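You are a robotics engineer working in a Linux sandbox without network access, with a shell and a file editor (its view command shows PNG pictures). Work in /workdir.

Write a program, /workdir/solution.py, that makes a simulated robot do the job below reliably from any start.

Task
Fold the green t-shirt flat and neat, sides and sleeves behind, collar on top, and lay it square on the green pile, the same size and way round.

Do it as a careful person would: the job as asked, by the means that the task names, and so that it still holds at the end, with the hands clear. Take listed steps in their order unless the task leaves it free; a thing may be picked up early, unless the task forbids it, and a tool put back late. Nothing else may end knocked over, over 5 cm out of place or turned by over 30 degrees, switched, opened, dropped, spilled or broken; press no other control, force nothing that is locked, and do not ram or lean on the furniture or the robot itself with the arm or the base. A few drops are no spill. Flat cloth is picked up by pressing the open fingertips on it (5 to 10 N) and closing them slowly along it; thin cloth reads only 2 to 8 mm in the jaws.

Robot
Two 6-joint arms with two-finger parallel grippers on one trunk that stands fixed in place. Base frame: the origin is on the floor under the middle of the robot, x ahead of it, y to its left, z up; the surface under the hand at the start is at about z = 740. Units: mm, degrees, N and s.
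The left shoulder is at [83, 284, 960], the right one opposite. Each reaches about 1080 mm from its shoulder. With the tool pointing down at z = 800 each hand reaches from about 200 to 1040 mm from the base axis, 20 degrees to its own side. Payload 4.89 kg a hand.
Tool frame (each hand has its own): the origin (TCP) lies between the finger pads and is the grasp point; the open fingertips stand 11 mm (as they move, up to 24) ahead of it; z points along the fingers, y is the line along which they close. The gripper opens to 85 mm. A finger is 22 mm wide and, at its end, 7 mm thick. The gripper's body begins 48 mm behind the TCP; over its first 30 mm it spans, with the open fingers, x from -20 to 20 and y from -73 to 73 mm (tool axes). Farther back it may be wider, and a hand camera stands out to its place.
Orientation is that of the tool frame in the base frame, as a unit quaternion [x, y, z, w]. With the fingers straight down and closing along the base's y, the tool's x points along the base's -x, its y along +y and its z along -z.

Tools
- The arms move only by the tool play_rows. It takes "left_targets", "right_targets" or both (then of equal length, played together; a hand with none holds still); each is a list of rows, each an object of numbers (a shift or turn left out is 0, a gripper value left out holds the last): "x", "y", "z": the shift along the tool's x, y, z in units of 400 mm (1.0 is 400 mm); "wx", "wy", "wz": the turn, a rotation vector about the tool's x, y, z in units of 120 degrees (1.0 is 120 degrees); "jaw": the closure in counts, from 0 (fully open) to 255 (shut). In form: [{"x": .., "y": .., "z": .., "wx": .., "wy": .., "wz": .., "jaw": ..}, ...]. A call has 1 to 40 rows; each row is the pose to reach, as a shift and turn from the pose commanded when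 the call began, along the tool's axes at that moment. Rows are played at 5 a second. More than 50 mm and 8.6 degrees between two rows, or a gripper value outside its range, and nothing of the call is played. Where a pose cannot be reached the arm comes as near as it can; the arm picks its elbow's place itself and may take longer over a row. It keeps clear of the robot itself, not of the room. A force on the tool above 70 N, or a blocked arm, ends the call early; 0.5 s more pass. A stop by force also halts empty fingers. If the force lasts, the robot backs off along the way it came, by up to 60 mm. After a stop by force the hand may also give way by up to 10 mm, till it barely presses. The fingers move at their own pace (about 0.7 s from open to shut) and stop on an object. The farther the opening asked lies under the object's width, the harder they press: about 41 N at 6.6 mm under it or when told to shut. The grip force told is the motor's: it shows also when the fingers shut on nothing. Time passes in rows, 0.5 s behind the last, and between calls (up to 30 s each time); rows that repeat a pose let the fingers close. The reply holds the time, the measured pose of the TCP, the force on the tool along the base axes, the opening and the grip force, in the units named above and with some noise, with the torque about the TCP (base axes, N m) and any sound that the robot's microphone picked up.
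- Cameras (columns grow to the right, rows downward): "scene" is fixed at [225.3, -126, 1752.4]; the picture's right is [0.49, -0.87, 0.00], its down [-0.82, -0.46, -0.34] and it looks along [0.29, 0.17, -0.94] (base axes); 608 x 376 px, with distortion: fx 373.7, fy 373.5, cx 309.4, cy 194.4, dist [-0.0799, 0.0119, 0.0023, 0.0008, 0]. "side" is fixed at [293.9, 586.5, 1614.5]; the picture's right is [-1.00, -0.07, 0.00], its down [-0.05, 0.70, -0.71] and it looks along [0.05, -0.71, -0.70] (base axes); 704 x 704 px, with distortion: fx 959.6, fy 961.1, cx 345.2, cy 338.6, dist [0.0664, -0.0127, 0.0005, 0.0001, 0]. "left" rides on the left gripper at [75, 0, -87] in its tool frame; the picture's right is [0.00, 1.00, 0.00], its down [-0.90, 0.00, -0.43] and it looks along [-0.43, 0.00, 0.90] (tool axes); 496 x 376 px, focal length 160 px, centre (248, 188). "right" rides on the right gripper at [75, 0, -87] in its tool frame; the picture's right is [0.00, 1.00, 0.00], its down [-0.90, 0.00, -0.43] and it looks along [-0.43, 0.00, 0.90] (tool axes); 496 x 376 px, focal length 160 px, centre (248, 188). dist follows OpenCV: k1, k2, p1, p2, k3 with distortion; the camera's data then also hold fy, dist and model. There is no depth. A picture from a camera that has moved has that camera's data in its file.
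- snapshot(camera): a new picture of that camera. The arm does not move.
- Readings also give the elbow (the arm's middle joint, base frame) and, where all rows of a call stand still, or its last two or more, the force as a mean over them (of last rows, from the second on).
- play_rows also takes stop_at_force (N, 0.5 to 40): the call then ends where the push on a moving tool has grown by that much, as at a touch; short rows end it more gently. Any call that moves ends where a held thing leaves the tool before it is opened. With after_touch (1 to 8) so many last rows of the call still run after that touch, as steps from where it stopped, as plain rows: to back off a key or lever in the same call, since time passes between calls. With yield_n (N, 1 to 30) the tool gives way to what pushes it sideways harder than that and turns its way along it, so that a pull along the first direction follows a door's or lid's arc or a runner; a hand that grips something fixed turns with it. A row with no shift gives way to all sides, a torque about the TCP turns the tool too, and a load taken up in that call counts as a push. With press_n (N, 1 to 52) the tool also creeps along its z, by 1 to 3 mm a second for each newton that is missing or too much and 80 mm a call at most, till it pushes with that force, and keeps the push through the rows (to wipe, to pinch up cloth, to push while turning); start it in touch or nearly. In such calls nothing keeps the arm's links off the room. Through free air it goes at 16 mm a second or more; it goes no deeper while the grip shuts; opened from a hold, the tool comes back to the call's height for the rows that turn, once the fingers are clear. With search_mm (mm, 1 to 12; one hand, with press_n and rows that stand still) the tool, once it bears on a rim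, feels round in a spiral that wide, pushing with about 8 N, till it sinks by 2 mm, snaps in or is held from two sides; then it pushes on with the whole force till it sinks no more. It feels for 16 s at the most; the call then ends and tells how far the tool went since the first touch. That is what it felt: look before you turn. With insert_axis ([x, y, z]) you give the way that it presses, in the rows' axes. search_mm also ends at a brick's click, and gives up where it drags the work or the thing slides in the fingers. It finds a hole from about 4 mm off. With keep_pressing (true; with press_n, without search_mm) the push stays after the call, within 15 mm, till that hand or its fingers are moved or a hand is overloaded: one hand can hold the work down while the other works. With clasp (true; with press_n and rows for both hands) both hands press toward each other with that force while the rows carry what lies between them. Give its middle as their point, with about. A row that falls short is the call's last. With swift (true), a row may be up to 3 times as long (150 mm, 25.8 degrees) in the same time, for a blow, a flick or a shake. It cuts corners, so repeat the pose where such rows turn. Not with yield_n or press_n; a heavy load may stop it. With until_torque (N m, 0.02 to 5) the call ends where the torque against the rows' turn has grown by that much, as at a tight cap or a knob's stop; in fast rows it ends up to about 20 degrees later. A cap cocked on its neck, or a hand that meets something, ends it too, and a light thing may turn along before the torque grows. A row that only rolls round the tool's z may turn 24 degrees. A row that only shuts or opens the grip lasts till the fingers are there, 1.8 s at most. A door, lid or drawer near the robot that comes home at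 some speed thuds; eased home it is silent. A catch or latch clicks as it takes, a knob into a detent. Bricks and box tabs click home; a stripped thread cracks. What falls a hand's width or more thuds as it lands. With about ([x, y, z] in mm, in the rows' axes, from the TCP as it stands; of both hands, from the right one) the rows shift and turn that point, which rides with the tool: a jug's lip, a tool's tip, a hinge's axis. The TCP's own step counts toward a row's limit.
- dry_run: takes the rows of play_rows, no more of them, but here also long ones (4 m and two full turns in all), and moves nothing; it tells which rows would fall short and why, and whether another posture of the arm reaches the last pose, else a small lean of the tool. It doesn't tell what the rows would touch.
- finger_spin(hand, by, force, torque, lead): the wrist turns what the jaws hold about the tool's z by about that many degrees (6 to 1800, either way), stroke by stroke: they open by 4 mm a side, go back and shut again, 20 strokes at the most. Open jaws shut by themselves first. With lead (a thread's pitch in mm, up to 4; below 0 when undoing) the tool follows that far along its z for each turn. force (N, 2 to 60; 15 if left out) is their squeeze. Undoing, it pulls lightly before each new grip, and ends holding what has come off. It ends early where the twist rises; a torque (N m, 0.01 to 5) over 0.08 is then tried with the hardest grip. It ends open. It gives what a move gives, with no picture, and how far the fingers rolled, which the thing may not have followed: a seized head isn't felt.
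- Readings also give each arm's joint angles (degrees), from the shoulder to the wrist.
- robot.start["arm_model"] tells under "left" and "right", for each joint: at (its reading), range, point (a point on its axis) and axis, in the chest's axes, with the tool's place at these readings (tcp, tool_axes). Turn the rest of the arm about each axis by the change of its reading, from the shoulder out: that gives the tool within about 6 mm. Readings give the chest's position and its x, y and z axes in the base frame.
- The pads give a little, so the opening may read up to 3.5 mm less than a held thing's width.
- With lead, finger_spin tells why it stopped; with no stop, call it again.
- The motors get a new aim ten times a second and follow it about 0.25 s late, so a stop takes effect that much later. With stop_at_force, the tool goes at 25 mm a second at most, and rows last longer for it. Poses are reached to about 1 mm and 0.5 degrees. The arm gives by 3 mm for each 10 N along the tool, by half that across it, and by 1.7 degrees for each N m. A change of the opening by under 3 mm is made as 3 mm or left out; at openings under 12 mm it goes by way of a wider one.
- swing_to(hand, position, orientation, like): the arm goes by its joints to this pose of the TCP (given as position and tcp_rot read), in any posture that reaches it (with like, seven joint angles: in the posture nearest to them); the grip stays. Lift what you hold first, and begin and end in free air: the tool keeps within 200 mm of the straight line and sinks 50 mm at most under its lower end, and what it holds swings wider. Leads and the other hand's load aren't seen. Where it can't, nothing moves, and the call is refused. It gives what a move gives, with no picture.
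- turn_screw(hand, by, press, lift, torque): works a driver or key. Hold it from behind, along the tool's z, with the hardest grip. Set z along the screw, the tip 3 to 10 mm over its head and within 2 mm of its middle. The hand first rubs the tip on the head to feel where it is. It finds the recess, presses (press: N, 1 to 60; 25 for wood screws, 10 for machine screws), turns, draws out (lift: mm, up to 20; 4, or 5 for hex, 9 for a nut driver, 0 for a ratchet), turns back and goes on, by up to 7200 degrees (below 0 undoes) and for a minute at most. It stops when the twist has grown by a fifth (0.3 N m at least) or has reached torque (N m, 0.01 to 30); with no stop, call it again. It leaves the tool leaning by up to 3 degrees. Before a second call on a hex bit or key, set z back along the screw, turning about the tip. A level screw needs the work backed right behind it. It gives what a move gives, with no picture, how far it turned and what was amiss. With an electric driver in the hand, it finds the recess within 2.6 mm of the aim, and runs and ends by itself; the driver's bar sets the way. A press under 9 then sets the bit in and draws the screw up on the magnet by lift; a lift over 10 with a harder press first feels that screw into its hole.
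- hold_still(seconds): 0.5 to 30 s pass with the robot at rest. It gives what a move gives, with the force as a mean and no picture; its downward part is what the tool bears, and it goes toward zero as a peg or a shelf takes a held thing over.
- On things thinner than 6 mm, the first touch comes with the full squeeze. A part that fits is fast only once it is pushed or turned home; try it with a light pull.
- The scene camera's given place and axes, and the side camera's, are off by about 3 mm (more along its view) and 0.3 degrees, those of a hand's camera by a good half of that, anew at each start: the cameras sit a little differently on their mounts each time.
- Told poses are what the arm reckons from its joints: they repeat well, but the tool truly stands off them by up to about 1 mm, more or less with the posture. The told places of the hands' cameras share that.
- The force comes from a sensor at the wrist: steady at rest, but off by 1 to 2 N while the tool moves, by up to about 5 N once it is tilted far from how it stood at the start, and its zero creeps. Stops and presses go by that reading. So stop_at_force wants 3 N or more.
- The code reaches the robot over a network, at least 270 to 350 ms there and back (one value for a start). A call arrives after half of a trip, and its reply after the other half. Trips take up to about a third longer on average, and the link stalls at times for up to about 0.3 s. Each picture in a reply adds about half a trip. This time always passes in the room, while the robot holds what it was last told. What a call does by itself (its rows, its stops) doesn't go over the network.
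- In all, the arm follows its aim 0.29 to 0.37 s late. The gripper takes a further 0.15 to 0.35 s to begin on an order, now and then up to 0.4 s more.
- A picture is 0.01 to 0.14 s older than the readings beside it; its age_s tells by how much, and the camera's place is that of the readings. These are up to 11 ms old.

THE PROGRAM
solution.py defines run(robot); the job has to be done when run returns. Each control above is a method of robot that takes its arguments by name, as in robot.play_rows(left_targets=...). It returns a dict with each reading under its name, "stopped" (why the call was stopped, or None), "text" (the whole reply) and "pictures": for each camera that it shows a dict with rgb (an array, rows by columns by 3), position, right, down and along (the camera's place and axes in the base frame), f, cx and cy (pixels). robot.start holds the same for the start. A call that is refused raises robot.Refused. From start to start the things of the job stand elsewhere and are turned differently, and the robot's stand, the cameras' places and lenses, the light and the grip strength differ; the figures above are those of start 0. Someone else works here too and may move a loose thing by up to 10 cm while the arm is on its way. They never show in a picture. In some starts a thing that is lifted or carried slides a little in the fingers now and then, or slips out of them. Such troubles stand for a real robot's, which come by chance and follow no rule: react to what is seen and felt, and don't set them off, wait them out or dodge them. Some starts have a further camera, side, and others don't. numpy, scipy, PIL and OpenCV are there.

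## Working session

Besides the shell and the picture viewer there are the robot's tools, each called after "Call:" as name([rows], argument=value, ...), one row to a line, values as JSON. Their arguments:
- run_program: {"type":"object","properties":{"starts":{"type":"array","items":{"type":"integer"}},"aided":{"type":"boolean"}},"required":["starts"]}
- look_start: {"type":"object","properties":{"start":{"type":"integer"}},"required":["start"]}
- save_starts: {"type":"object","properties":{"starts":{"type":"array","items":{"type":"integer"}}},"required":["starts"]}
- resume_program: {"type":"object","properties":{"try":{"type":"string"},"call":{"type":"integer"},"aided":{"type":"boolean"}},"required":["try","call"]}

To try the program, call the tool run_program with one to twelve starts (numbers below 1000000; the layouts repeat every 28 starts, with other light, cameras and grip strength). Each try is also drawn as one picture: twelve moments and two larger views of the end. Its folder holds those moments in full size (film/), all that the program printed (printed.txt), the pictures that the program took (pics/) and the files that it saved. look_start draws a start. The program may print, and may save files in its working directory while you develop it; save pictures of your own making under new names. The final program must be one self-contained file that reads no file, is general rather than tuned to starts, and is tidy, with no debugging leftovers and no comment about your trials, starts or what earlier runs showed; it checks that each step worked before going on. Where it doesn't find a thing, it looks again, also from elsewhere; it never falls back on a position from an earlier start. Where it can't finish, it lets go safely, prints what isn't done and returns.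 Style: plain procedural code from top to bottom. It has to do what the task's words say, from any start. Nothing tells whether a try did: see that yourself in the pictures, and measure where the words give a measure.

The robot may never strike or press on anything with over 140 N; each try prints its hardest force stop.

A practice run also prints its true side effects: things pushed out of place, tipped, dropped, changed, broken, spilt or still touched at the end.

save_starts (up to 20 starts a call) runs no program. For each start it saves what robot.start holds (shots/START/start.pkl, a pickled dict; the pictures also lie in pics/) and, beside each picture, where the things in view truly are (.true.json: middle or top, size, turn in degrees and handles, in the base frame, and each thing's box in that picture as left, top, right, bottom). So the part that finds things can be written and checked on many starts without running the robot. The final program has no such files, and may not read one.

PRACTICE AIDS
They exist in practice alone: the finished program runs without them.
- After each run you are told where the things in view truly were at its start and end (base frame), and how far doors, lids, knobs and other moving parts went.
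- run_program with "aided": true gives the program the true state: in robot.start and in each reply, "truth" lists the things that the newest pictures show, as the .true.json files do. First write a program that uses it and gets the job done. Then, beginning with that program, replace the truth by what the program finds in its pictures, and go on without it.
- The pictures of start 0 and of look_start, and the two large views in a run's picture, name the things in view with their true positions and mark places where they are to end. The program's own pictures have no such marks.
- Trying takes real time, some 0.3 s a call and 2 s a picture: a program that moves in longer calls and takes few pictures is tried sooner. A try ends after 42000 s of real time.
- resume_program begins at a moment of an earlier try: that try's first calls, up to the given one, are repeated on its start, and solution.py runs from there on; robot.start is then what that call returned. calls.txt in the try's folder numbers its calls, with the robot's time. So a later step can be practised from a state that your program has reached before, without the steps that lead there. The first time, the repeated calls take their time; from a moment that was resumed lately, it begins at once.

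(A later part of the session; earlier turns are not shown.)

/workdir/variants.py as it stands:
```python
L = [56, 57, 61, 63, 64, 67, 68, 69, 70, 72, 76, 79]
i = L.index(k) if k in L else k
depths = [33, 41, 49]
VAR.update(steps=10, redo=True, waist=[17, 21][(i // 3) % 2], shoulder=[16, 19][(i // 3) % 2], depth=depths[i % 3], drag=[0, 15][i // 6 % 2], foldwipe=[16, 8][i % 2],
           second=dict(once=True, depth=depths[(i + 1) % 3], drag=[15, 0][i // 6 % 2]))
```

View /workdir/pics/e4_0.png

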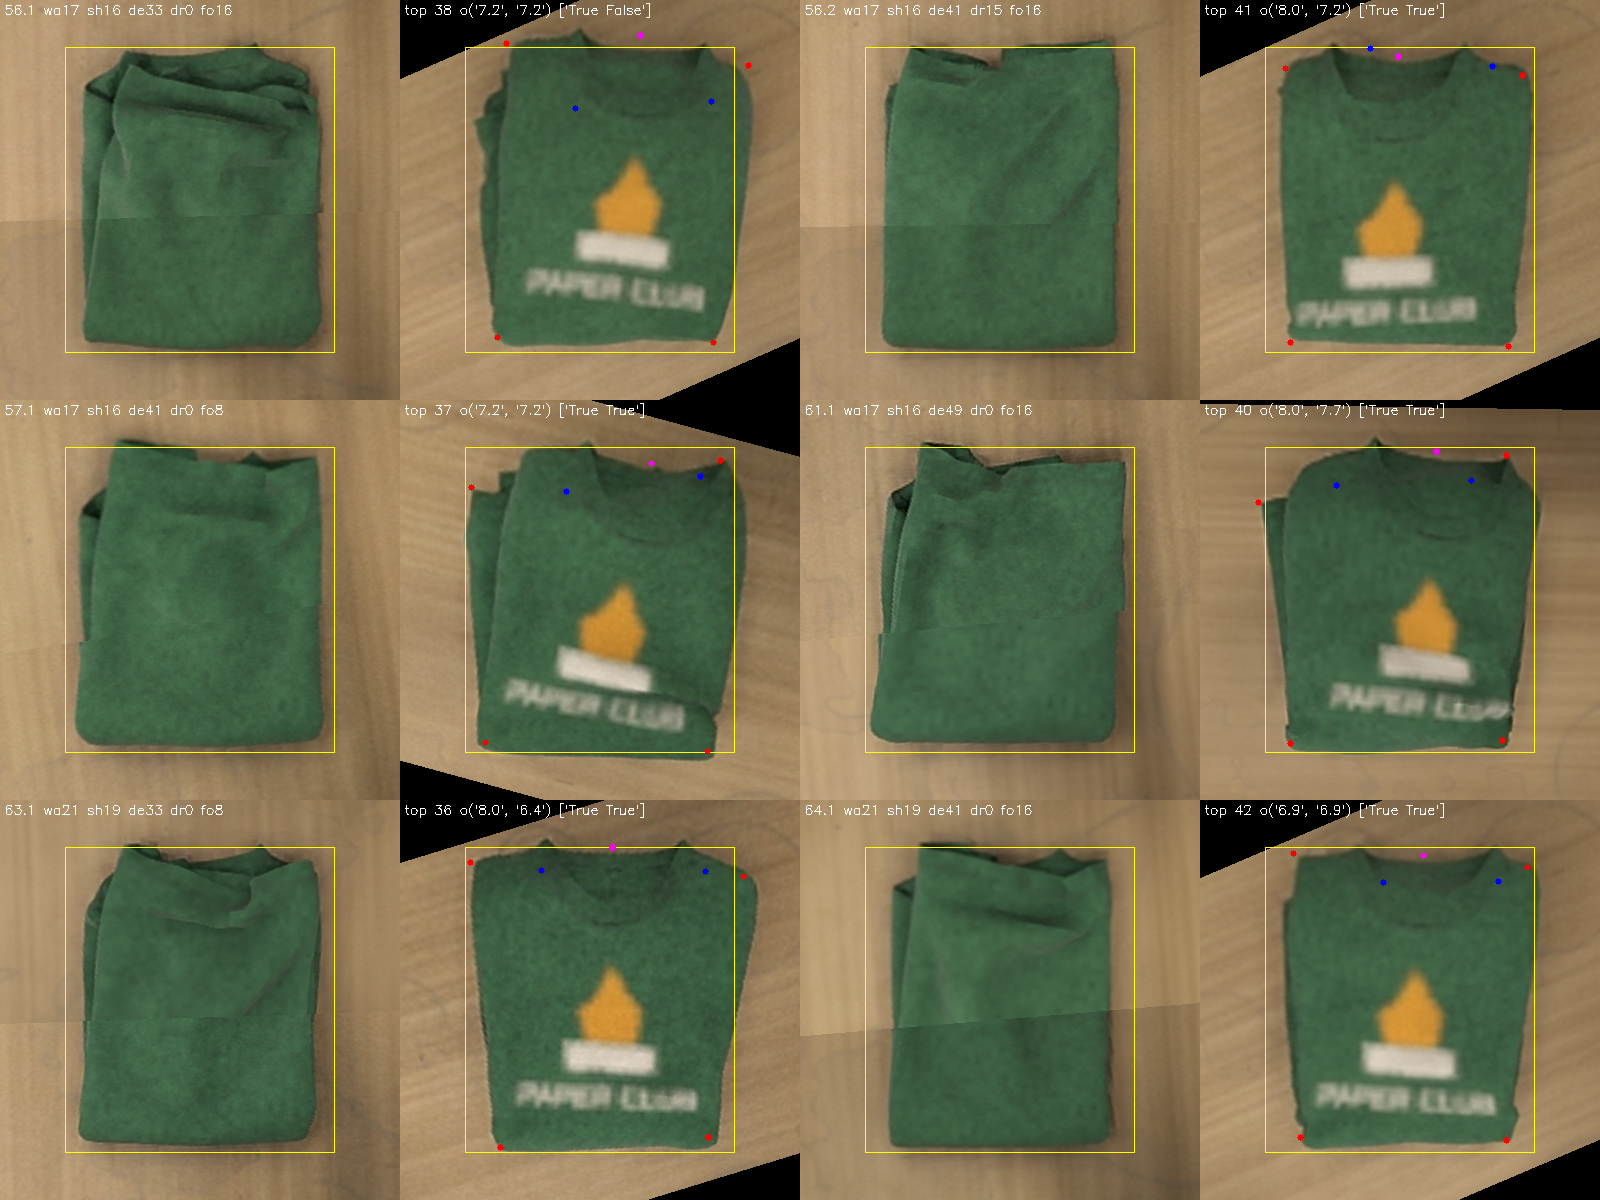

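View /workdir/pics/e4_1.png

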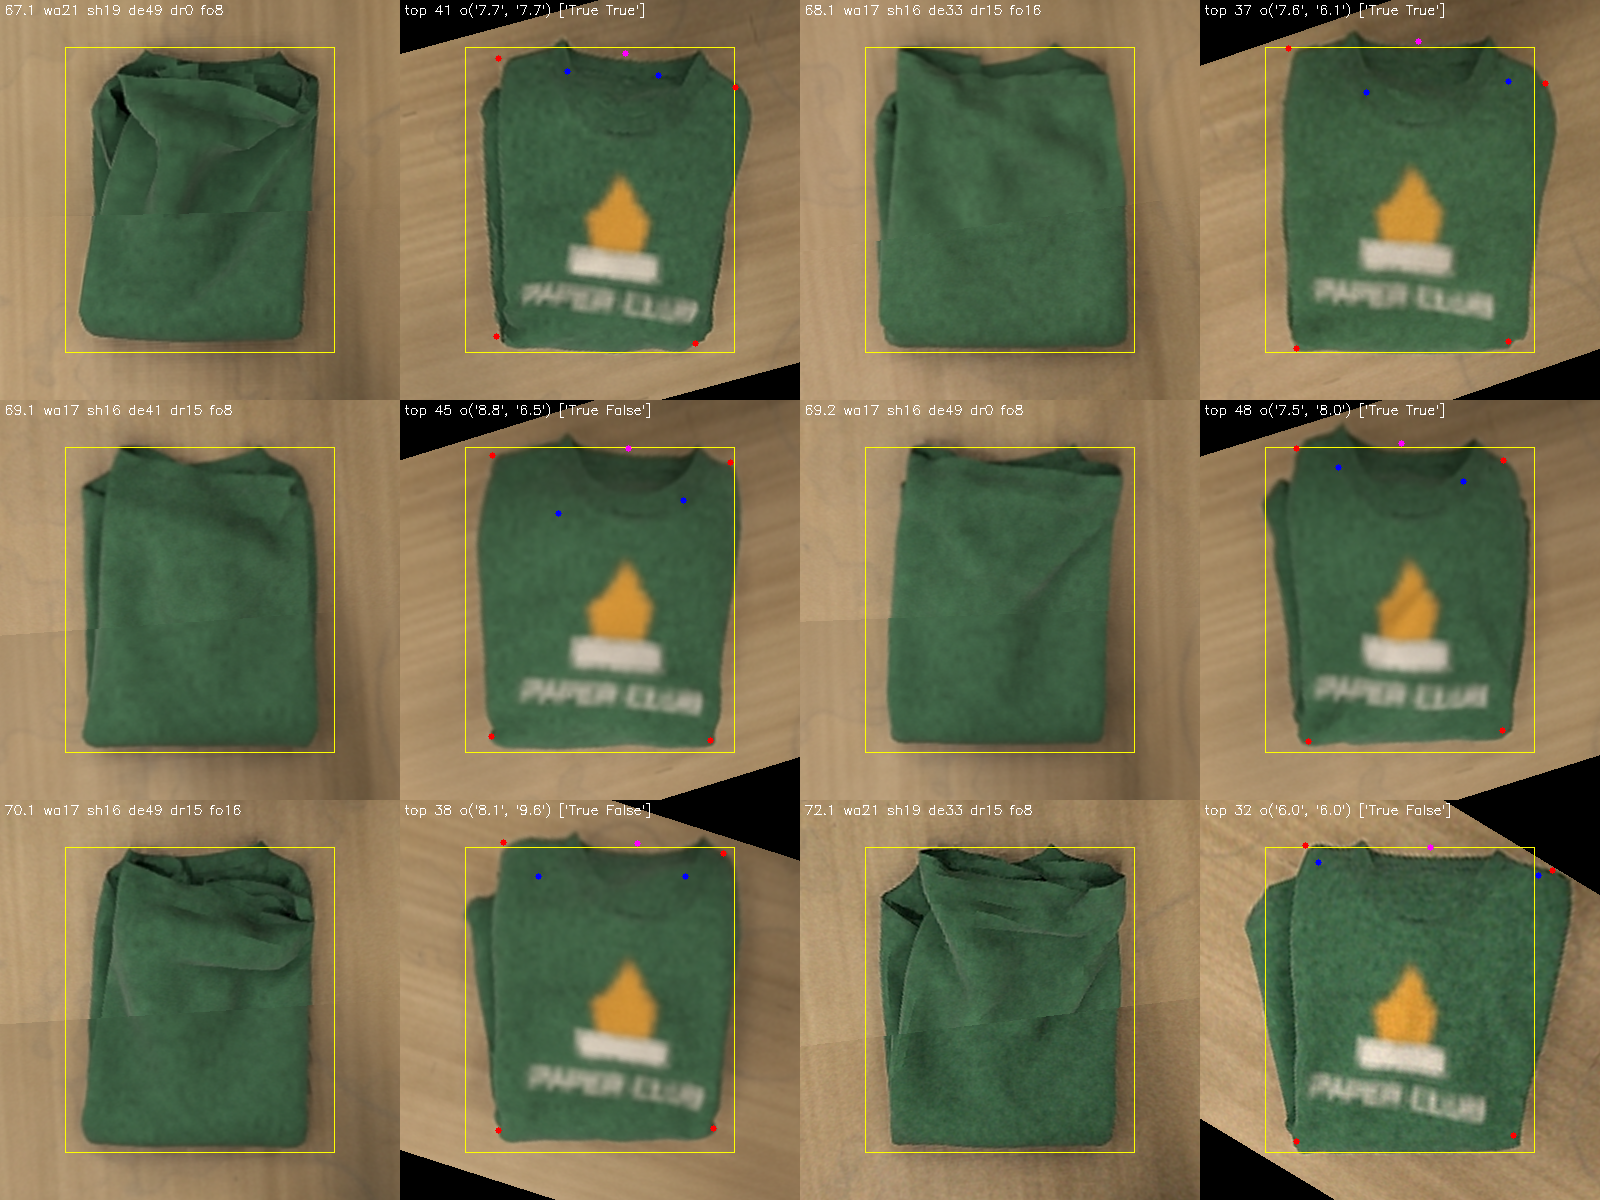

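View /workdir/pics/e4_2.png

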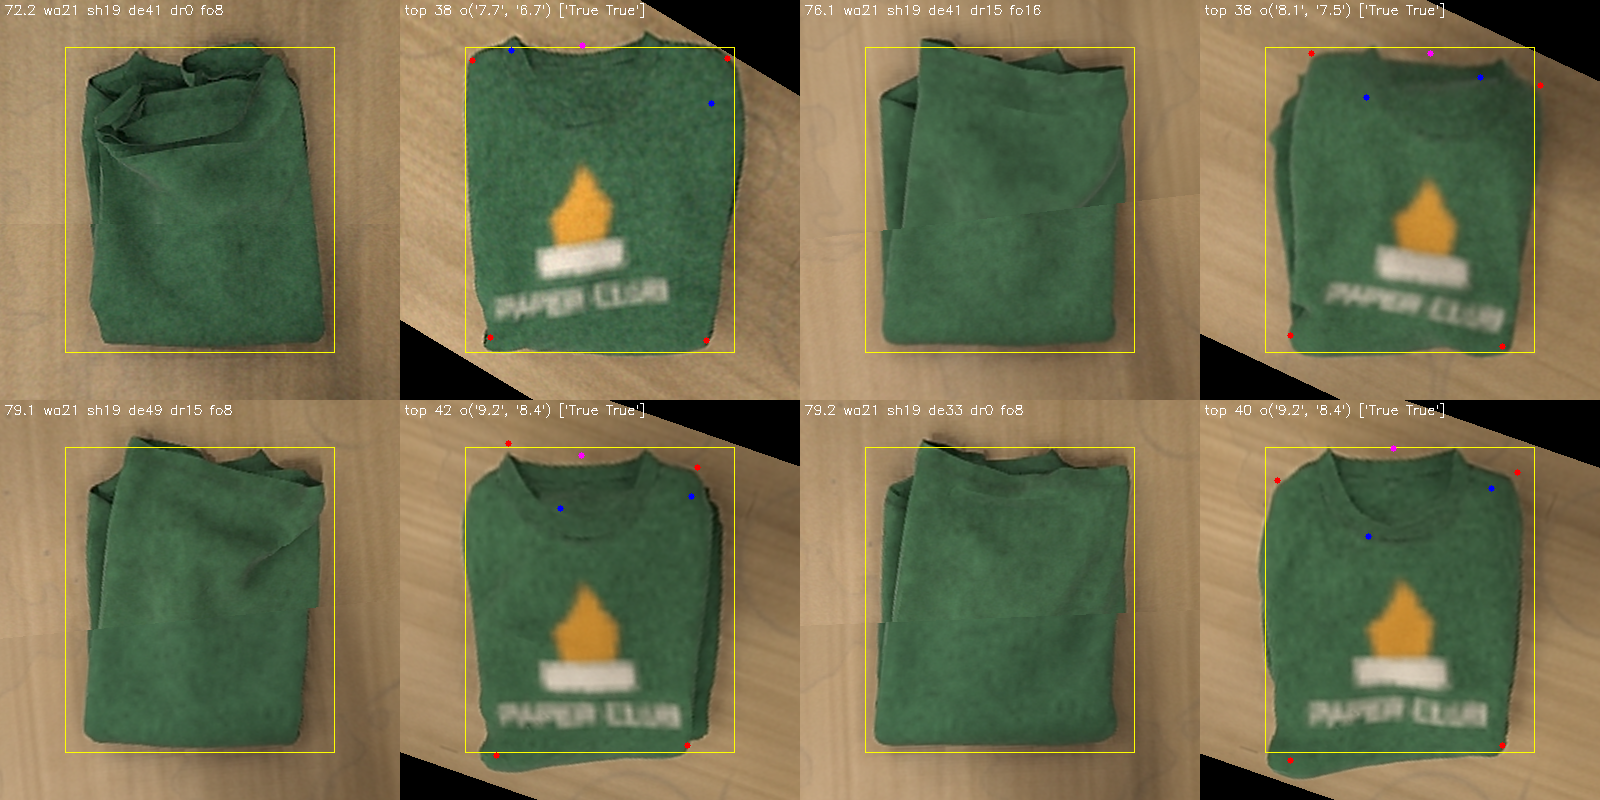

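```bash
cd /workdir; ls; wc -l core.py dev.py; cat core.py
```

```text
__pycache__
build.sh
c1.py
c2.py
c3.py
c4.py
calib.py
core.py
core_007.py
core_008.py
core_010.py
core_011.py
core_012.py
core_013.py
core_014.py
crop.py
dev.py
e1.py
e10.py
e2.py
e3.py
e4.py
e5.py
e6.py
e7.py
e8.py
e9.py
ed.py
edit12.py
fin.py
geo.py
h1.py
hm.py
lay.py
lg.py
lib.py
mk.py
mock.py
mont.py
ms.sh
outl.pkl
p1.py
pics
runs
shots
solution.py
spread.pkl
start0
summ.py
t1.py
t10.py
t2.py
t3.py
t4.py
t5.py
t6.py
t7.py
t8.py
t9.py
tables.json
variants.py
vw.py
 1151 core.py
   55 dev.py
 1206 total
"""Spread a crumpled t-shirt, fold it, and lay it square on the pile of folded ones.

Lengths are in mm and angles in degrees, in the robot's base frame.
"""
import itertools

import cv2
import numpy as np
from scipy.ndimage import binary_fill_holes, gaussian_filter1d, label
from scipy.spatial.transform import Rotation, Slerp

HANDS = ("left", "right")
SIDE = {"left": 1, "right": -1}
TABLE = 740.0                      # height of the table's top
TIP = 24.0                         # the shut fingertips stand this far ahead of the TCP
HEM, LENGTH = 350.0, 475.0         # rough width and length of the spread shirt
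STATIONS = np.arange(45, 400, 50)  # distances from the hem at which the shirt's sides are checked
WOOD = np.array([155.0, 128.0, 92.0])  # the table's colour, to which each camera is balanced
UP = np.array([0.0, 0.0, 1.0])
DOWN = Rotation.from_quat([0, 1, 0, 0])

state = {}
VAR = {}


# ---------------------------------------------------------------- geometry

def xy(x, y):
    return np.array([x, y], float)


def at(point, z):
    return np.array([point[0], point[1], z], float)


def norm(v):
    return np.linalg.norm(v, axis=-1)


def unit(v):
    return v / np.maximum(norm(v), 1e-9)[..., None]


def wrap(angle):
    return (angle + 180) % 360 - 180


def bearing(v):
    return np.degrees(np.arctan2(v[..., 1], v[..., 0]))


def toward(angle):
    return xy(np.cos(np.radians(angle)), np.sin(np.radians(angle)))


def left_of(v):
    return xy(-v[1], v[0])


def in_frame(points, origin, ahead):
    """How far the points lie ahead of the origin, and how far to its left."""
    return (points - origin) @ ahead, (points - origin) @ left_of(ahead)


# ---------------------------------------------------------------- a model of the arms

# Each link is a row of six beads: post, upper arm, elbow, forearm, two wrist links, gripper, knuckles, fingers, camera.
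RADII = np.repeat([68, 76, 66, 46, 44, 44, 44, 24, 18, 24], 6)
# The robot keeps a hand farther from the other arm's thick links than from the rest of it.
SHY = np.outer(np.arange(60) < 18, np.arange(60) >= 36)
SPACING = (RADII[:, None] + RADII + 20 * (SHY | SHY.T)).astype(np.float32)
# Ways to hold the tool, as (turn, direction of lean, lean). In the level ones both fingertips touch the table.
FREE = np.array([(turn, way, lean) for turn in (0, -30, 30, -60, 60) for lean in (0, 7, 14, 22, 30, 40, 50, 62, 76, 90)
                 for way in (range(-180, 180, 45) if lean else [0])], float)
LEVEL = np.array([(turn, 0, lean) for turn in range(-75, 76, 15) for lean in range(-52, 53, 4)], float)


def heading(hand, p):
    """The direction of the arm's plane when its wrist is over p."""
    dx, dy = p[..., 0] - 60, p[..., 1] - 420 * SIDE[hand]
    return np.degrees(np.arctan2(dy, dx) + SIDE[hand] * np.arcsin(134 / np.maximum(np.hypot(dx, dy), 140)))


def arm(hand, p, rot):
    """For tool poses: beads along the links, the room left to limits and furniture, and the last joint's angle."""
    p = np.atleast_2d(p)
    x, y, z = rot.as_matrix().reshape(-1, 3, 3).transpose(2, 0, 1)
    wrist2 = p - 242 * z
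    a = np.radians(heading(hand, wrist2))
    out = np.stack([np.cos(a), np.sin(a), 0 * a], -1)
    across = np.cross(UP, out)
    inward = -SIDE[hand] * across
    link = unit(np.cross(z, across))
    wrist1 = wrist2 - 100 * link
    base = np.array([60, 420 * SIDE[hand], 960]) + 0 * p
    radius, rise = ((wrist1 - base) * out).sum(1), wrist1[:, 2] - 960
    reach = np.hypot(radius, rise)
    c = np.clip(reach, 60, 816)
    a = np.arctan2(rise, radius) + np.arccos(np.clip((425 ** 2 + c * c - 392 ** 2) / (850 * c), -1, 1))
    elbow = base + 425 * (np.cos(a)[:, None] * out + np.sin(a)[:, None] * UP)
    fore = base + radius[:, None] * out + rise[:, None] * UP
    links = [(base - 170 * UP, base + 20 * UP), (base + 138 * inward, elbow + 138 * inward),
             (elbow + 150 * inward, elbow), (elbow, fore), (fore - 15 * inward, wrist1), (wrist1 - 20 * link, wrist2),
             (wrist2 - 20 * z, p - 75 * z), (p - 55 * z - 45 * y, p - 55 * z + 45 * y), (p - 55 * z, p + 15 * z),
             (p - 100 * z, p - 90 * z + 78 * x)]
    beads = np.stack([s + (e - s) * t for s, e in links for t in np.linspace(0, 1, 6)], 1)
    roll = np.degrees(np.arctan2((x * np.cross(z, link)).sum(1), -(x * link).sum(1)))
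    itself = (norm(beads[:, 24:, None] - beads[:, None, :12]) - RADII[24:, None] - RADII[:12]).min((1, 2))
    trunk = (np.maximum(beads[:, 24:, 0] - 175, beads[:, 24:, 2] - 805) - RADII[24:]).min(1)
    wall = (state["table"]["far"] - beads[..., 0] - RADII).min(1)
    height = beads[..., 2] - RADII - TABLE
    room = np.min([798 - reach, radius - 170, (168 - abs(roll)) * 3, itself - 10, trunk - 15, wall - 20,
                   height[:, 12:42].min(1) - 15, height[:, -1] - 8, (norm(np.cross(z, across)) - 0.35) * 200], 0)
    return beads, room, roll


def roll_of(hand, pose):
    return arm(hand, *pose)[2][0]


def gap(left, right):
    """The least distance between the two arms, from their beads."""
    a, b = left.astype(np.float32), right.astype(np.float32)
    square = (a * a).sum(-1)[..., :, None] + (b * b).sum(-1)[..., None, :] - 2 * a @ np.swapaxes(b, -1, -2)
    return (np.sqrt(np.maximum(square, 0)) - SPACING).min((-1, -2))


def stances(hand, tip, yaw, level=False):
    """Tool poses with the fingertips at tip that close along about yaw + 90, and what each of them costs."""
    plane = heading(hand, tip)
    turn, way, lean = (LEVEL if level else FREE).T
    yaw = plane + np.clip(yaw - plane, -165, 165) + turn
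    way = yaw if level else plane + way
    rot = Rotation.from_euler("ZYZ", np.c_[way, -lean, yaw - way], degrees=True) * DOWN
    z = rot.apply(UP)
    p = tip - TIP * z + np.outer(11 * norm(z[:, :2]), UP)
    beads, room, _ = arm(hand, p, rot)
    cost = abs(turn) / 12 + abs(lean) / 8 + np.maximum(-room, 0) + 100 * (abs(yaw - plane) > 166)
    best = np.argsort(cost + 4 * level)[:180]
    return dict(p=p[best], rot=rot[best], z=z[best], beads=beads[best], turn=turn[best],
                cost=cost[best] * (3 if level else 1))


def cheapest_path(steps, other):
    """One stance for each step, changing smoothly and clear of the other arm's beads. Returns their numbers and the cost."""
    total, trail = 0, []
    for i, step in enumerate(steps):
        if i:
            last = steps[i - 1]
            both = total + 16 * (1 - step["z"] @ last["z"].T) + abs(step["turn"][:, None] - last["turn"]) / 20
            trail.append(both.argmin(1))
            total = both.min(1)
        total = total + step["cost"] + (np.maximum(32 - gap(step["beads"], other[i]), 0) / 2 if other else 0)
    picks = [total.argmin()]
    for back in trail[::-1]:
        picks.append(back[picks[-1]])
    return picks[::-1], total.min()


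def plan(ways, holding=()):
    """Tool poses for ways of (fingertip point, closing direction). A way begins with a pinch unless the hand is holding.

    Returns for each hand the poses that lead to each point of its way, and the least room that the arms have there.
    There are no poses where the arms would meet.
    """
    lengths = np.max([norm(np.diff([w[0] for w in way], axis=0)) for way in ways.values()], 0)
    counts = np.r_[1, np.maximum(np.ceil(lengths / 90), 1)].astype(int)
    times = np.cumsum(np.repeat(1 / counts, counts)) - 1
    choices = []
    for hand, way in ways.items():
        dense = np.stack([np.interp(times, range(len(way)), c) for c in np.array([[*p, a - 90] for p, a in way]).T], -1)
        points, yaws = dense[:, :3], dense[:, 3]
        rolls = yaws - heading(hand, points)
        halves = sorted(range(-5, 6), key=lambda k: abs(rolls + 180 * k).max())[:2]
        if hand in holding:
            halves = [round((roll_of(hand, state["pose"][hand]) - rolls[0]) / 180)]
        choices.append([])
        for k in halves:
            first = stances(hand, points[0], yaws[0] + 180 * k, hand not in holding)
            turn = 0 if hand in holding else first["turn"][0]
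            twist = abs(rolls + 180 * k + turn)
            if not choices[-1] or twist.max() < 195:
                steps = [stances(hand, p, a + 180 * k + turn) for p, a in zip(points[1:], yaws[1:])]
                choices[-1].append(([dict(first, turn=first["turn"] - turn)] + steps, np.maximum(twist - 165, 0).sum() / 8 + twist.mean() / 100))
    best = None
    for combination in itertools.product(*choices):
        steps, picks, costs, other = {hand: c[0] for hand, c in zip(ways, combination)}, {}, {}, None
        for hand in list(ways) * len(ways):
            picks[hand], costs[hand] = cheapest_path(steps[hand], other)
            other = [step["beads"][i] for step, i in zip(steps[hand], picks[hand])]
        total = sum(costs.values()) + sum(c[1] for c in combination)
        if best is None or total < best[0]:
            best = total, {hand: [(step["p"][i], step["rot"][i]) for step, i in zip(steps[hand], picks[hand])] for hand in ways}
    poses = {hand: [raised(hand, pose, 0) for pose in way] for hand, way in best[1].items()}
    between = clearance(poses)[1]
    if between < -10:
        return None, -np.inf
    legs = {hand: [way[end - count:end] for count, end in zip(counts, np.cumsum(counts))] for hand, way in poses.items()}
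    return legs, min(clearance(best[1])[0], between)


def clearance(ways):
    """The least room that the arms have along their poses: to their limits, and to each other. Below 0 they get stuck."""
    arms = [arm(hand, np.array([q[0] for q in way]), Rotation.concatenate([q[1] for q in way])) for hand, way in ways.items()]
    return min(a[1].min() for a in arms) + 18, gap(arms[0][0], arms[1][0]).min() - 8 if len(arms) == 2 else np.inf


def raised(hand, pose, rise):
    """The pose that much higher, and as much nearer to the shoulder as the arm then needs."""
    back = at(-toward(heading(hand, pose[0])), 0)
    places = pose[0] + rise * UP + np.outer(np.arange(0, 0.8 * rise + 60, 6), back)
    room = arm(hand, places, Rotation.concatenate([pose[1]] * len(places)))[1]
    return places[np.argmax(np.minimum(room, -8) - np.arange(len(places)))], pose[1]


def rest_pose(hand):
    return np.array([470.0, 470.0 * SIDE[hand], 1080.0]), DOWN


def viewpoint(hand, point, height, yaw):
    """A tool pose from which the hand's camera looks down on the point from that height."""
    place, ray = state["camera"][hand]
    plane = heading(hand, point)
    turn, way, lean = FREE.T
    rot = Rotation.from_euler("ZYZ", np.c_[plane + way, -lean, yaw + turn - plane - way], degrees=True) * DOWN
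    rot = rot * Rotation.align_vectors([UP], [ray])[0]
    p = point - rot.apply(place + height * ray)
    i = np.argmin(abs(turn) / 30 + lean / 8 + np.maximum(-arm(hand, p, rot)[1], 0))
    return p[i], rot[i]


# ---------------------------------------------------------------- moving

def measured(hand):
    reading = state["reading"]
    return np.array(reading[hand + "_position"], float), Rotation.from_quat(reading[hand + "_tcp_rot"])


def fingertips(hand):
    p, rot = state["pose"][hand]
    return p + TIP * rot.apply(UP)


def holds(hand):
    return 0.8 < state["reading"][hand + "_opening"] < 22


def shifted(pose, shift):
    return pose[0] + shift, pose[1]


def play(tracks, openings=None, **options):
    """Play a pose a row for each hand. Returns whether the rows ran to their end."""
    def row(origin, pose, opening):
        shift = origin[1].inv().apply(pose[0] - origin[0]) / 400
        turn = (origin[1].inv() * pose[1]).as_rotvec(degrees=True) / 120
        values = dict(zip(("x", "y", "z", "wx", "wy", "wz"), map(float, [*shift, *turn])))
        if opening is not None:
            values["jaw"] = float(np.interp(opening, [0, 14, 29.5, 49.2, 72.4, 85], [255, 200, 160, 107, 40, 0]))
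        return values

    count = max(map(len, tracks.values()))
    openings = np.broadcast_to(openings, count)
    for start in range(0, count, 40):
        part = slice(start, start + 40)
        rows = {hand + "_targets": [row(state["pose"][hand], *step) for step in zip(track[part], openings[part])]
                for hand, track in tracks.items()}
        state["reading"] = state["robot"].play_rows(**rows, **options)
        arrived = not state["reading"]["stopped"]
        for hand, track in tracks.items():
            (p, rot), (aim, aimed) = measured(hand), track[part][-1]
            force = np.array(state["reading"][hand + "_ft_force"])
            loaded = norm(force) > 4
            off = np.degrees((rot.inv() * aimed).magnitude())
            state["pose"][hand] = p - 0.3 * force * loaded, rot if off > (3 if loaded else 0.7) else aimed
            arrived = arrived and (norm(p - aim) < 12 or "press_n" in options)
        if not arrived:
            return False
    return True


def unwound(hand, start, end):
    """Poses from start to end such that the last joint does not pass its stop."""
    a, b = roll_of(hand, start), roll_of(hand, end)
    def spin(angle):
        return Rotation.from_euler("z", angle, degrees=True)
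    lean = Slerp([0, 1], Rotation.concatenate([start[1] * spin(a), end[1] * spin(b)]))
    steps = np.linspace(0, 1, int(abs(b - a) // 50) + 2)[1:]
    return [(start[0] + (end[0] - start[0]) * t, lean(t) * spin(-a - (b - a) * t)) for t in steps]


def paced(ways, step):
    """Rows of at most that length through the poses of each hand, which the hands pass together."""
    keys = {}
    for hand, way in ways.items():
        times, poses = [0.0], [state["pose"][hand]]
        for i, pose in enumerate(way):
            more = unwound(hand, poses[-1], pose)
            poses += more
            times += list(i + np.arange(1, len(more) + 1) / len(more))
        keys[hand] = times, np.array([q[0] for q in poses]), Slerp(times, Rotation.concatenate([q[1] for q in poses]))

    def sample(hand, t):
        times, points, turns = keys[hand]
        return np.stack([np.interp(t, times, c) for c in points.T], -1), turns(t)

    times = np.unique(np.round(np.concatenate([k[0] for k in keys.values()]), 9))
    rows = np.full(len(times) - 1, 1e-3)
    for hand in ways:
        p, rot = sample(hand, times)
        turned = np.degrees((rot[:-1].inv() * rot[1:]).magnitude())
        rows = np.max([rows, norm(np.diff(p, axis=0)) / step, turned / (8.2 * max(step / 48, 1))], 0)
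    rows = np.r_[0, np.cumsum(rows)]
    for count in itertools.count(1):
        ramp = np.arange(1, count + 1)
        speed = np.minimum(1, np.minimum(ramp, ramp[::-1]) / 2.5)
< truncated lines 383-929 >
..._tips(grips, closing, holding=()):
    """Lay the shirt down from two tips, away from the robot. Returns the places of the tips, or None."""
    near = state["table"]["near"]
    y = min(work_place()[1] + 260, state["table"]["left"] - 280)
    start = max(near + 15, 370)
    end = min(start + 460, 975)
    middle = (grips["left"] + grips["right"])[:2] / 2
    line = 90 + wrap(bearing(grips["left"] - grips["right"]) - 90)
    span = min(norm(grips["left"] - grips["right"]) + 40, 470)
    lift = [(xy(start + 60, y), TABLE + 450, 90)]
    if not holding:
        lift.insert(0, ((middle + lift[0][0]) / 2, TABLE + 300, (line + 90) / 2))
    lay = [(xy(start, y), TABLE + 440, 90), (xy(start + 110, y), TABLE + 340, 90),
           (xy(end - 8, y), TABLE + 22, 90), (xy(end, y), TABLE + 22, 90)]
    laid = hang_and_lay(None, grips, closing, lift, [lay], (span, 540), holding)
    return [fingertips(hand)[:2] for hand in HANDS] if laid else None


def draw_out(points):
    """Hang the shirt from a tip on its left, trail it over the table, and take the trailing tip with the other hand."""
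    grip, inward = tip_grip(points, np.argmax(points @ toward(140 if lies_open(points) else 90)))
    inward = wrap(inward + 90) - 90
    x, y = max(state["table"]["near"] + 200, 520), max(work_place()[1], -200)
    poses, _ = plan({"left": [(at(grip, TABLE + 3), inward), (at(grip, TABLE + 300), inward), (at((x, y + 40), TABLE + 660), -90),
                              (at((x, y + 200), TABLE + 530), -90), (at((x, y + 440), TABLE + 300), -90)]})
    travel({"right": rest_pose("right")})
    if not (pinch(poses) and carry(poses, 1, 3, 70) and carry(poses, 3)):
        set_down()
        return None
    travel({"right": viewpoint("right", at((x, y + 150), TABLE), 360, -90)})
    mask = shirt_in(overhead([look("right")]))
    if mask is None:
        set_down()
        return None
    points = outline(mask)
    grip, inward = tip_grip(points, np.argmax(np.where(points[:, 1] < points[:, 1].min() + 110, points @ [0.9, -1], -np.inf)))
    return lay_by_tips({"left": fingertips("left"), "right": at(grip, TABLE + 3)}, {"left": -90, "right": inward}, ["left"])


def lay_by_apex(points, ends):
    """The shirt lies doubled along the line between the ends: take the tip farthest from it, and the far end."""
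    apex = np.argmax(abs((points - ends[0]) @ left_of(unit(ends[1] - ends[0]))))
    end = max(ends, key=lambda end: norm(end - points[apex]))
    far = np.argmax(np.where(norm(points - end) < 90, norm(points - points[apex]), 0))
    tips = dict(zip(HANDS, sorted((tip_grip(points, i) for i in (apex, far)), key=lambda tip: -tip[0][1])))
    return lay_by_tips({hand: at(tips[hand][0], TABLE + 3) for hand in HANDS}, {hand: tips[hand][1] for hand in HANDS})


def face_up(view):
    return ((view["flame"] | view["white"]) & view["shirt"]).sum() * PIXEL ** 2 > 600


def lay_by_hem(view, hem):
    """Lift the shirt by the corners of its hem and lay it across the table at the work place, face down where the arms can."""
    along = unit(hem[1] - hem[0])
    inward = left_of(along)
    corners = [corner_grip(view["shirt"] & (norm(GRID - corner) < 90), way * along - inward) + bite() * inward
               for corner, way in zip(hem, (-1, 1))]
    turn_over = face_up(view) if abs(along[0]) > 0.9 else along[1] < 0
    right, left = corners[::-1] if turn_over else corners
    line = 90 + wrap(bearing(left - right) - 90)
    place = work_place()
    limit = min(state["table"]["left"] - 20, np.sqrt(1010 ** 2 - (place[0] - 195) ** 2) - 340)
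    drag = np.clip(limit - place[1] - LENGTH, 15, 100)
    top = place + xy(0, LENGTH + drag)
    lift = [((left + right) / 2 + 60 * inward, TABLE + 200, line)]
    lays = [[((lift[0][0] + top) / 2, TABLE + LENGTH + 40, (line + skew) / 2), (top, TABLE + LENGTH + 10, skew),
             (top - xy(0, 110), TABLE + 400, skew), (top - xy(0, 310), TABLE + 250, skew / 2), (top - xy(0, 435), TABLE + 100, 0),
             (place + xy(0, 18 + drag / 3), TABLE + 25, 0), (place + xy(0, 18), TABLE + 12, 0), (place + xy(0, 3), TABLE + 12, 0)]
            for skew in (0, 12, 24, 36)]
    return hang_and_lay(view, {"left": at(left, TABLE + 2), "right": at(right, TABLE + 2)}, dict.fromkeys(HANDS, bearing(inward)),
                        lift, lays, (norm(left - right), HEM - 20), inward=inward)


def open_out(view, steps, ends):
    """Take the next step toward a spread shirt, and add its name to the steps so far.

    Ends are the two tips by which the shirt was last laid down, if it was. Returns the new ones, or None.
    """
    points = view["outline"]
    hem = find_hem(points)
    if hem and steps[-1:] == ["hem"] and norm(hem[1] - hem[0]) < 0.88 * HEM:
        hem = None                 # a corner is tucked in, and another grip on it would keep it so
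    if hem and steps[-3:] != ["hem"] * 3:
        steps.append("hem")
        lay_by_hem(view, hem)
        return None
    if ends and steps[-3:] != ["apex"] * 3:
        steps.append("apex")
        return lay_by_apex(points, ends) or ends
    steps.append("tip")
    return draw_out(points)


def ready_to_fold(view):
    """The frame of the shirt if it lies flat and face down at the work place, else None."""
    body = measure_body(view["outline"])
    in_place = body and norm(body["origin"] - work_place()) < 75 and abs(bearing(body["ahead"]) - 90) < 15
    return body if in_place and not face_up(view) else None


# ---------------------------------------------------------------- folding

def fold(view, corners, inward, reaches, land):
    """Pinch an edge at its corners and lay it over inward, about a crease that lies that far from each corner."""
    ways = {}
    for hand, corner in corners.items():
        grip, reach = corner + bite() * inward, max(reaches[hand] - bite(), 15)
        ways[hand] = [(at(grip + inward * reach * (1 - np.cos(a)), TABLE + 2 + 0.8 * reach * np.sin(a) + land * a / np.pi), bearing(inward))
                      for a in np.radians(np.arange(0, 181, 30))]
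        ways[hand].append((ways[hand][-1][0] + at(VAR['foldwipe'] * inward, 0), bearing(inward)))
    poses, _ = plan(ways)
    if len(corners) == 1:
        travel({hand: rest_pose(hand) for hand in HANDS})
    if poses and pinch(poses, view, inward):
        lay_down(poses, 1, 35)


def crease(u):
    """How far from the middle line the sides are folded, at that distance from the hem.

    A flap rolls open a little when the shirt is carried, so the crease lies inside the pile's edge, most of all at the hem.
    """
    return state["pile"]["width"] / 2 - VAR['waist'] + (VAR['waist'] - VAR['shoulder']) * u / (0.92 * LENGTH)


def fold_side(view, body, way, hands):
    """Fold one side onto the back: the left hand takes the sleeve, the right one the corner of the hem."""
    origin, ahead, out = body["origin"], body["ahead"], way * left_of(body["ahead"])
    cloth, upper = view["shirt"] & on_table(30), (GRID - origin) @ ahead > LENGTH / 2
    corners = {"left": corner_grip(cloth & upper, out + 0.35 * ahead), "right": corner_grip(cloth & ~upper, out - ahead)}
    low, high = [origin + ahead * u + out * (crease(u) + 5 * way) for u in (0, LENGTH)]     # the upper flap draws tighter
    inward = -way * left_of(unit(high - low))
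    fold(view, {hand: corners[hand] for hand in hands}, inward, {hand: (low - corners[hand]) @ inward for hand in hands}, 14)


def fold_sides(view, body):
    """Fold both sides onto the back, and again what still lies beyond a crease. Returns the new view and frame, or None."""
    for folds_left in range(5, -1, -1):
        beyond = {way: side_profile(view["outline"], body, way) - crease(STATIONS) for way in (-1, 1)}
        print('    beyond', *beyond.values())
        if min(np.median(part[4:]) for part in beyond.values()) < -20:
            break
        unfolded = [way for way in beyond if beyond[way].max() > 20]
        if not unfolded:
            return view, body
        if folds_left:
            halves = dict(zip(("right", "left"), np.split(beyond[unfolded[0]], [4])))
            fold_side(view, body, unfolded[0], [hand for hand in HANDS if halves[hand].max() > 20])
            view = find_shirt(body["origin"] + body["ahead"] * LENGTH / 2, 350, TABLE + 8)
            body = view and fit_body(view["outline"], body["origin"], body["ahead"], body["width"])
            if not body:
                break
    return None


def fold_hem(view, body):
    """Fold the lower half onto the back of the upper one. Returns a view of the folded shirt and its frame, or None."""
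    for _ in range(3):
        ahead = rectangle(view["outline"], body["ahead"])["ahead"]
        corners = {hand: corner_grip(view["shirt"], -SIDE[hand] * left_of(ahead) - ahead) for hand in HANDS}
        middle = body["origin"] + ahead * (body["length"] / 2 - 7)
        fold(view, corners, ahead, {hand: (middle - corners[hand]) @ ahead for hand in HANDS}, 28)
        view = find_shirt(middle + ahead * LENGTH / 4, 280, TABLE + 12)
        packet = view and measure_packet(view["outline"], ahead)
        if packet:
            return view, packet
        body = view and fit_body(view["outline"], body["origin"], ahead)
        if not body:
            break
    return None


# ---------------------------------------------------------------- stacking

def carry_to_pile(view, packet):
    """Lift the folded shirt by its fold and lay it on the pile, collar first, which turns it face up. Returns whether it got there."""
    pile, ahead = state["pile"], packet["ahead"]
    depth = VAR['depth'] - 7 + bite()              # deep enough to hold the flaps as well
    middle, half = packet["origin"] + depth * ahead, min(packet["width"] / 2 - 19, 78)
    hang, top, line, goal = pile["length"] + 30 - depth, pile["top"], bearing(ahead) - 90, bearing(pile["ahead"]) + 90
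    final = pile["centre"] - pile["ahead"] * (pile["length"] / 2 - depth + 2) + 2 * left_of(pile["ahead"])
    for sooner in range(-VAR['drag'], 61, 15):    # where the pile is hard to reach, the collar is set down short of its place
        keys = [(middle + 60 * ahead, TABLE + 130, line), (middle + 150 * ahead, top + hang + 25, line)]
        keys += [(final + pile["ahead"] * out, top + z, goal) for out, z in (
            (hang - 12 - sooner, hang + 25), (hang - 20 - sooner, hang - 15), (0.52 * hang, 0.62 * hang), (35, 60), (0, 20), (2 - depth, 20))]
        poses, room = plan({hand: [(at(middle + way * half * toward(line), TABLE + 4), line + 90)]
                            + [(at(c + way * (half + 3) * toward(a), z), a + 90) for c, z, a in keys] for hand, way in SIDE.items()})
        if room > -8:
            break
    if not (poses and pinch(poses, view, ahead, depth + 22, 9)):
        return False
    if not carry(poses, 1, 4, 45):
        set_down()
        return False
    lay_down(poses, 4, 30)
    return True


def fold_and_stack(view, body):
    """Fold the spread shirt and lay it on the pile. Returns whether it got there."""
    strip = fold_sides(view, body)
    view, packet = strip and fold_hem(*strip) or (None, None)
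    for _ in range(3):
        if not packet:
            break
        follow_pile()
        if carry_to_pile(view, packet):
            return True
        view = find_shirt(packet["origin"] + packet["ahead"] * LENGTH / 4, 280, TABLE + 12)
        packet = view and not face_up(view) and measure_packet(view["outline"], packet["ahead"])
    return False


def inspect_pile():
    """Whether the shirt lies on the pile, and whether it lies there square, face up and the same way round."""
    pile = state["pile"]
    pictures = look_at_pile(pile["centre"])
    view = overhead(pictures[1:], pile["top"] + 12)
    parts = blobs(view["cloth"], 3, 25000)
    if not parts:
        return False, False
    part = min(parts, key=lambda part: norm(GRID[part].mean(0) - pile["centre"]))
    mark = logo(view, part)
    there = top_height(pictures, pile["flame"]) > pile["top"] + 4
    offsets, size = np.array(in_frame(outline(part), pile["centre"], pile["ahead"])), xy(pile["length"], pile["width"])
    within = (abs(offsets).max(1) < size / 2 + 25).all() and (np.ptp(offsets, axis=1) < size + [34, 28]).all()
    print('    inspect', offsets.min(1), offsets.max(1), size, there, mark and (mark[0] - pile['flame'], mark[1] @ pile['ahead']))
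    return there, bool(there and within and mark and norm(mark[0] - pile["flame"]) < 28 and mark[1] @ pile["ahead"] > 0.9)


def take_back():
    """Lift the shirt off the pile by its chest and put it down at the work place."""
    pile = state["pile"]
    chest, closing, high = pile["centre"] + 30 * pile["ahead"], bearing(pile["ahead"]), pile["top"] + 430
    poses, _ = plan({"right": [(at(chest, pile["top"] + 16), closing), (at(chest, high), closing),
                               (at(work_place() + xy(-50, 170), high), closing)]})
    travel({"left": rest_pose("left")})
    if pinch(poses):
        carry(poses)
    set_down()


# ---------------------------------------------------------------- the job

def do_job():
    """Look at the shirt and take the step that it needs, until it lies on the pile. Returns what isn't done, or None."""
    view = find_pile()
    if not view:
        return "the pile wasn't found, so the shirt is neither folded nor stacked"
    mask = shirt_in(view)
    centre = work_place() + xy(0, LENGTH / 2) if mask is None else GRID[mask].mean(0).astype(float)
    steps, ends = [], None
    for steps_left in range(VAR['steps'], -1, -1):
        view = find_shirt(centre)
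        if not view:
            return "the shirt wasn't found, so it isn't folded and stacked"
        body = ready_to_fold(view)
        print('    steps', steps, body)
        if body:
            steps, ends = [], None
            if fold_and_stack(view, body):
                there, neat = inspect_pile()
                if neat:
                    return None
                if there and steps_left < 5:
                    return "the shirt is on the pile, but not neat and square"
                if there:
                    take_back()
            if VAR.get('once'): return 'once'
        elif steps_left:
            ends = open_out(view, steps, ends)
        follow_pile()
        centre = work_place() + xy(0, LENGTH / 2)
    return "the shirt could not be spread and folded, so it isn't on the pile"


def run(robot):
    state.update(robot=robot, reading=robot.start, camera={}, balance={}, doubt=False, misses=0)
    state["pose"] = {hand: measured(hand) for hand in HANDS}
    try:
        for hand in HANDS:
            look(hand, robot.start["pictures"].get(hand))
        undone = do_job()
    except robot.Refused as refusal:
        undone = f"the shirt isn't folded and stacked, as the robot refused a move ({refusal})"
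        set_down()
    travel({hand: rest_pose(hand) for hand in HANDS})
    print(f"Not done: {undone}." if undone else "The shirt lies folded on the pile.")
```

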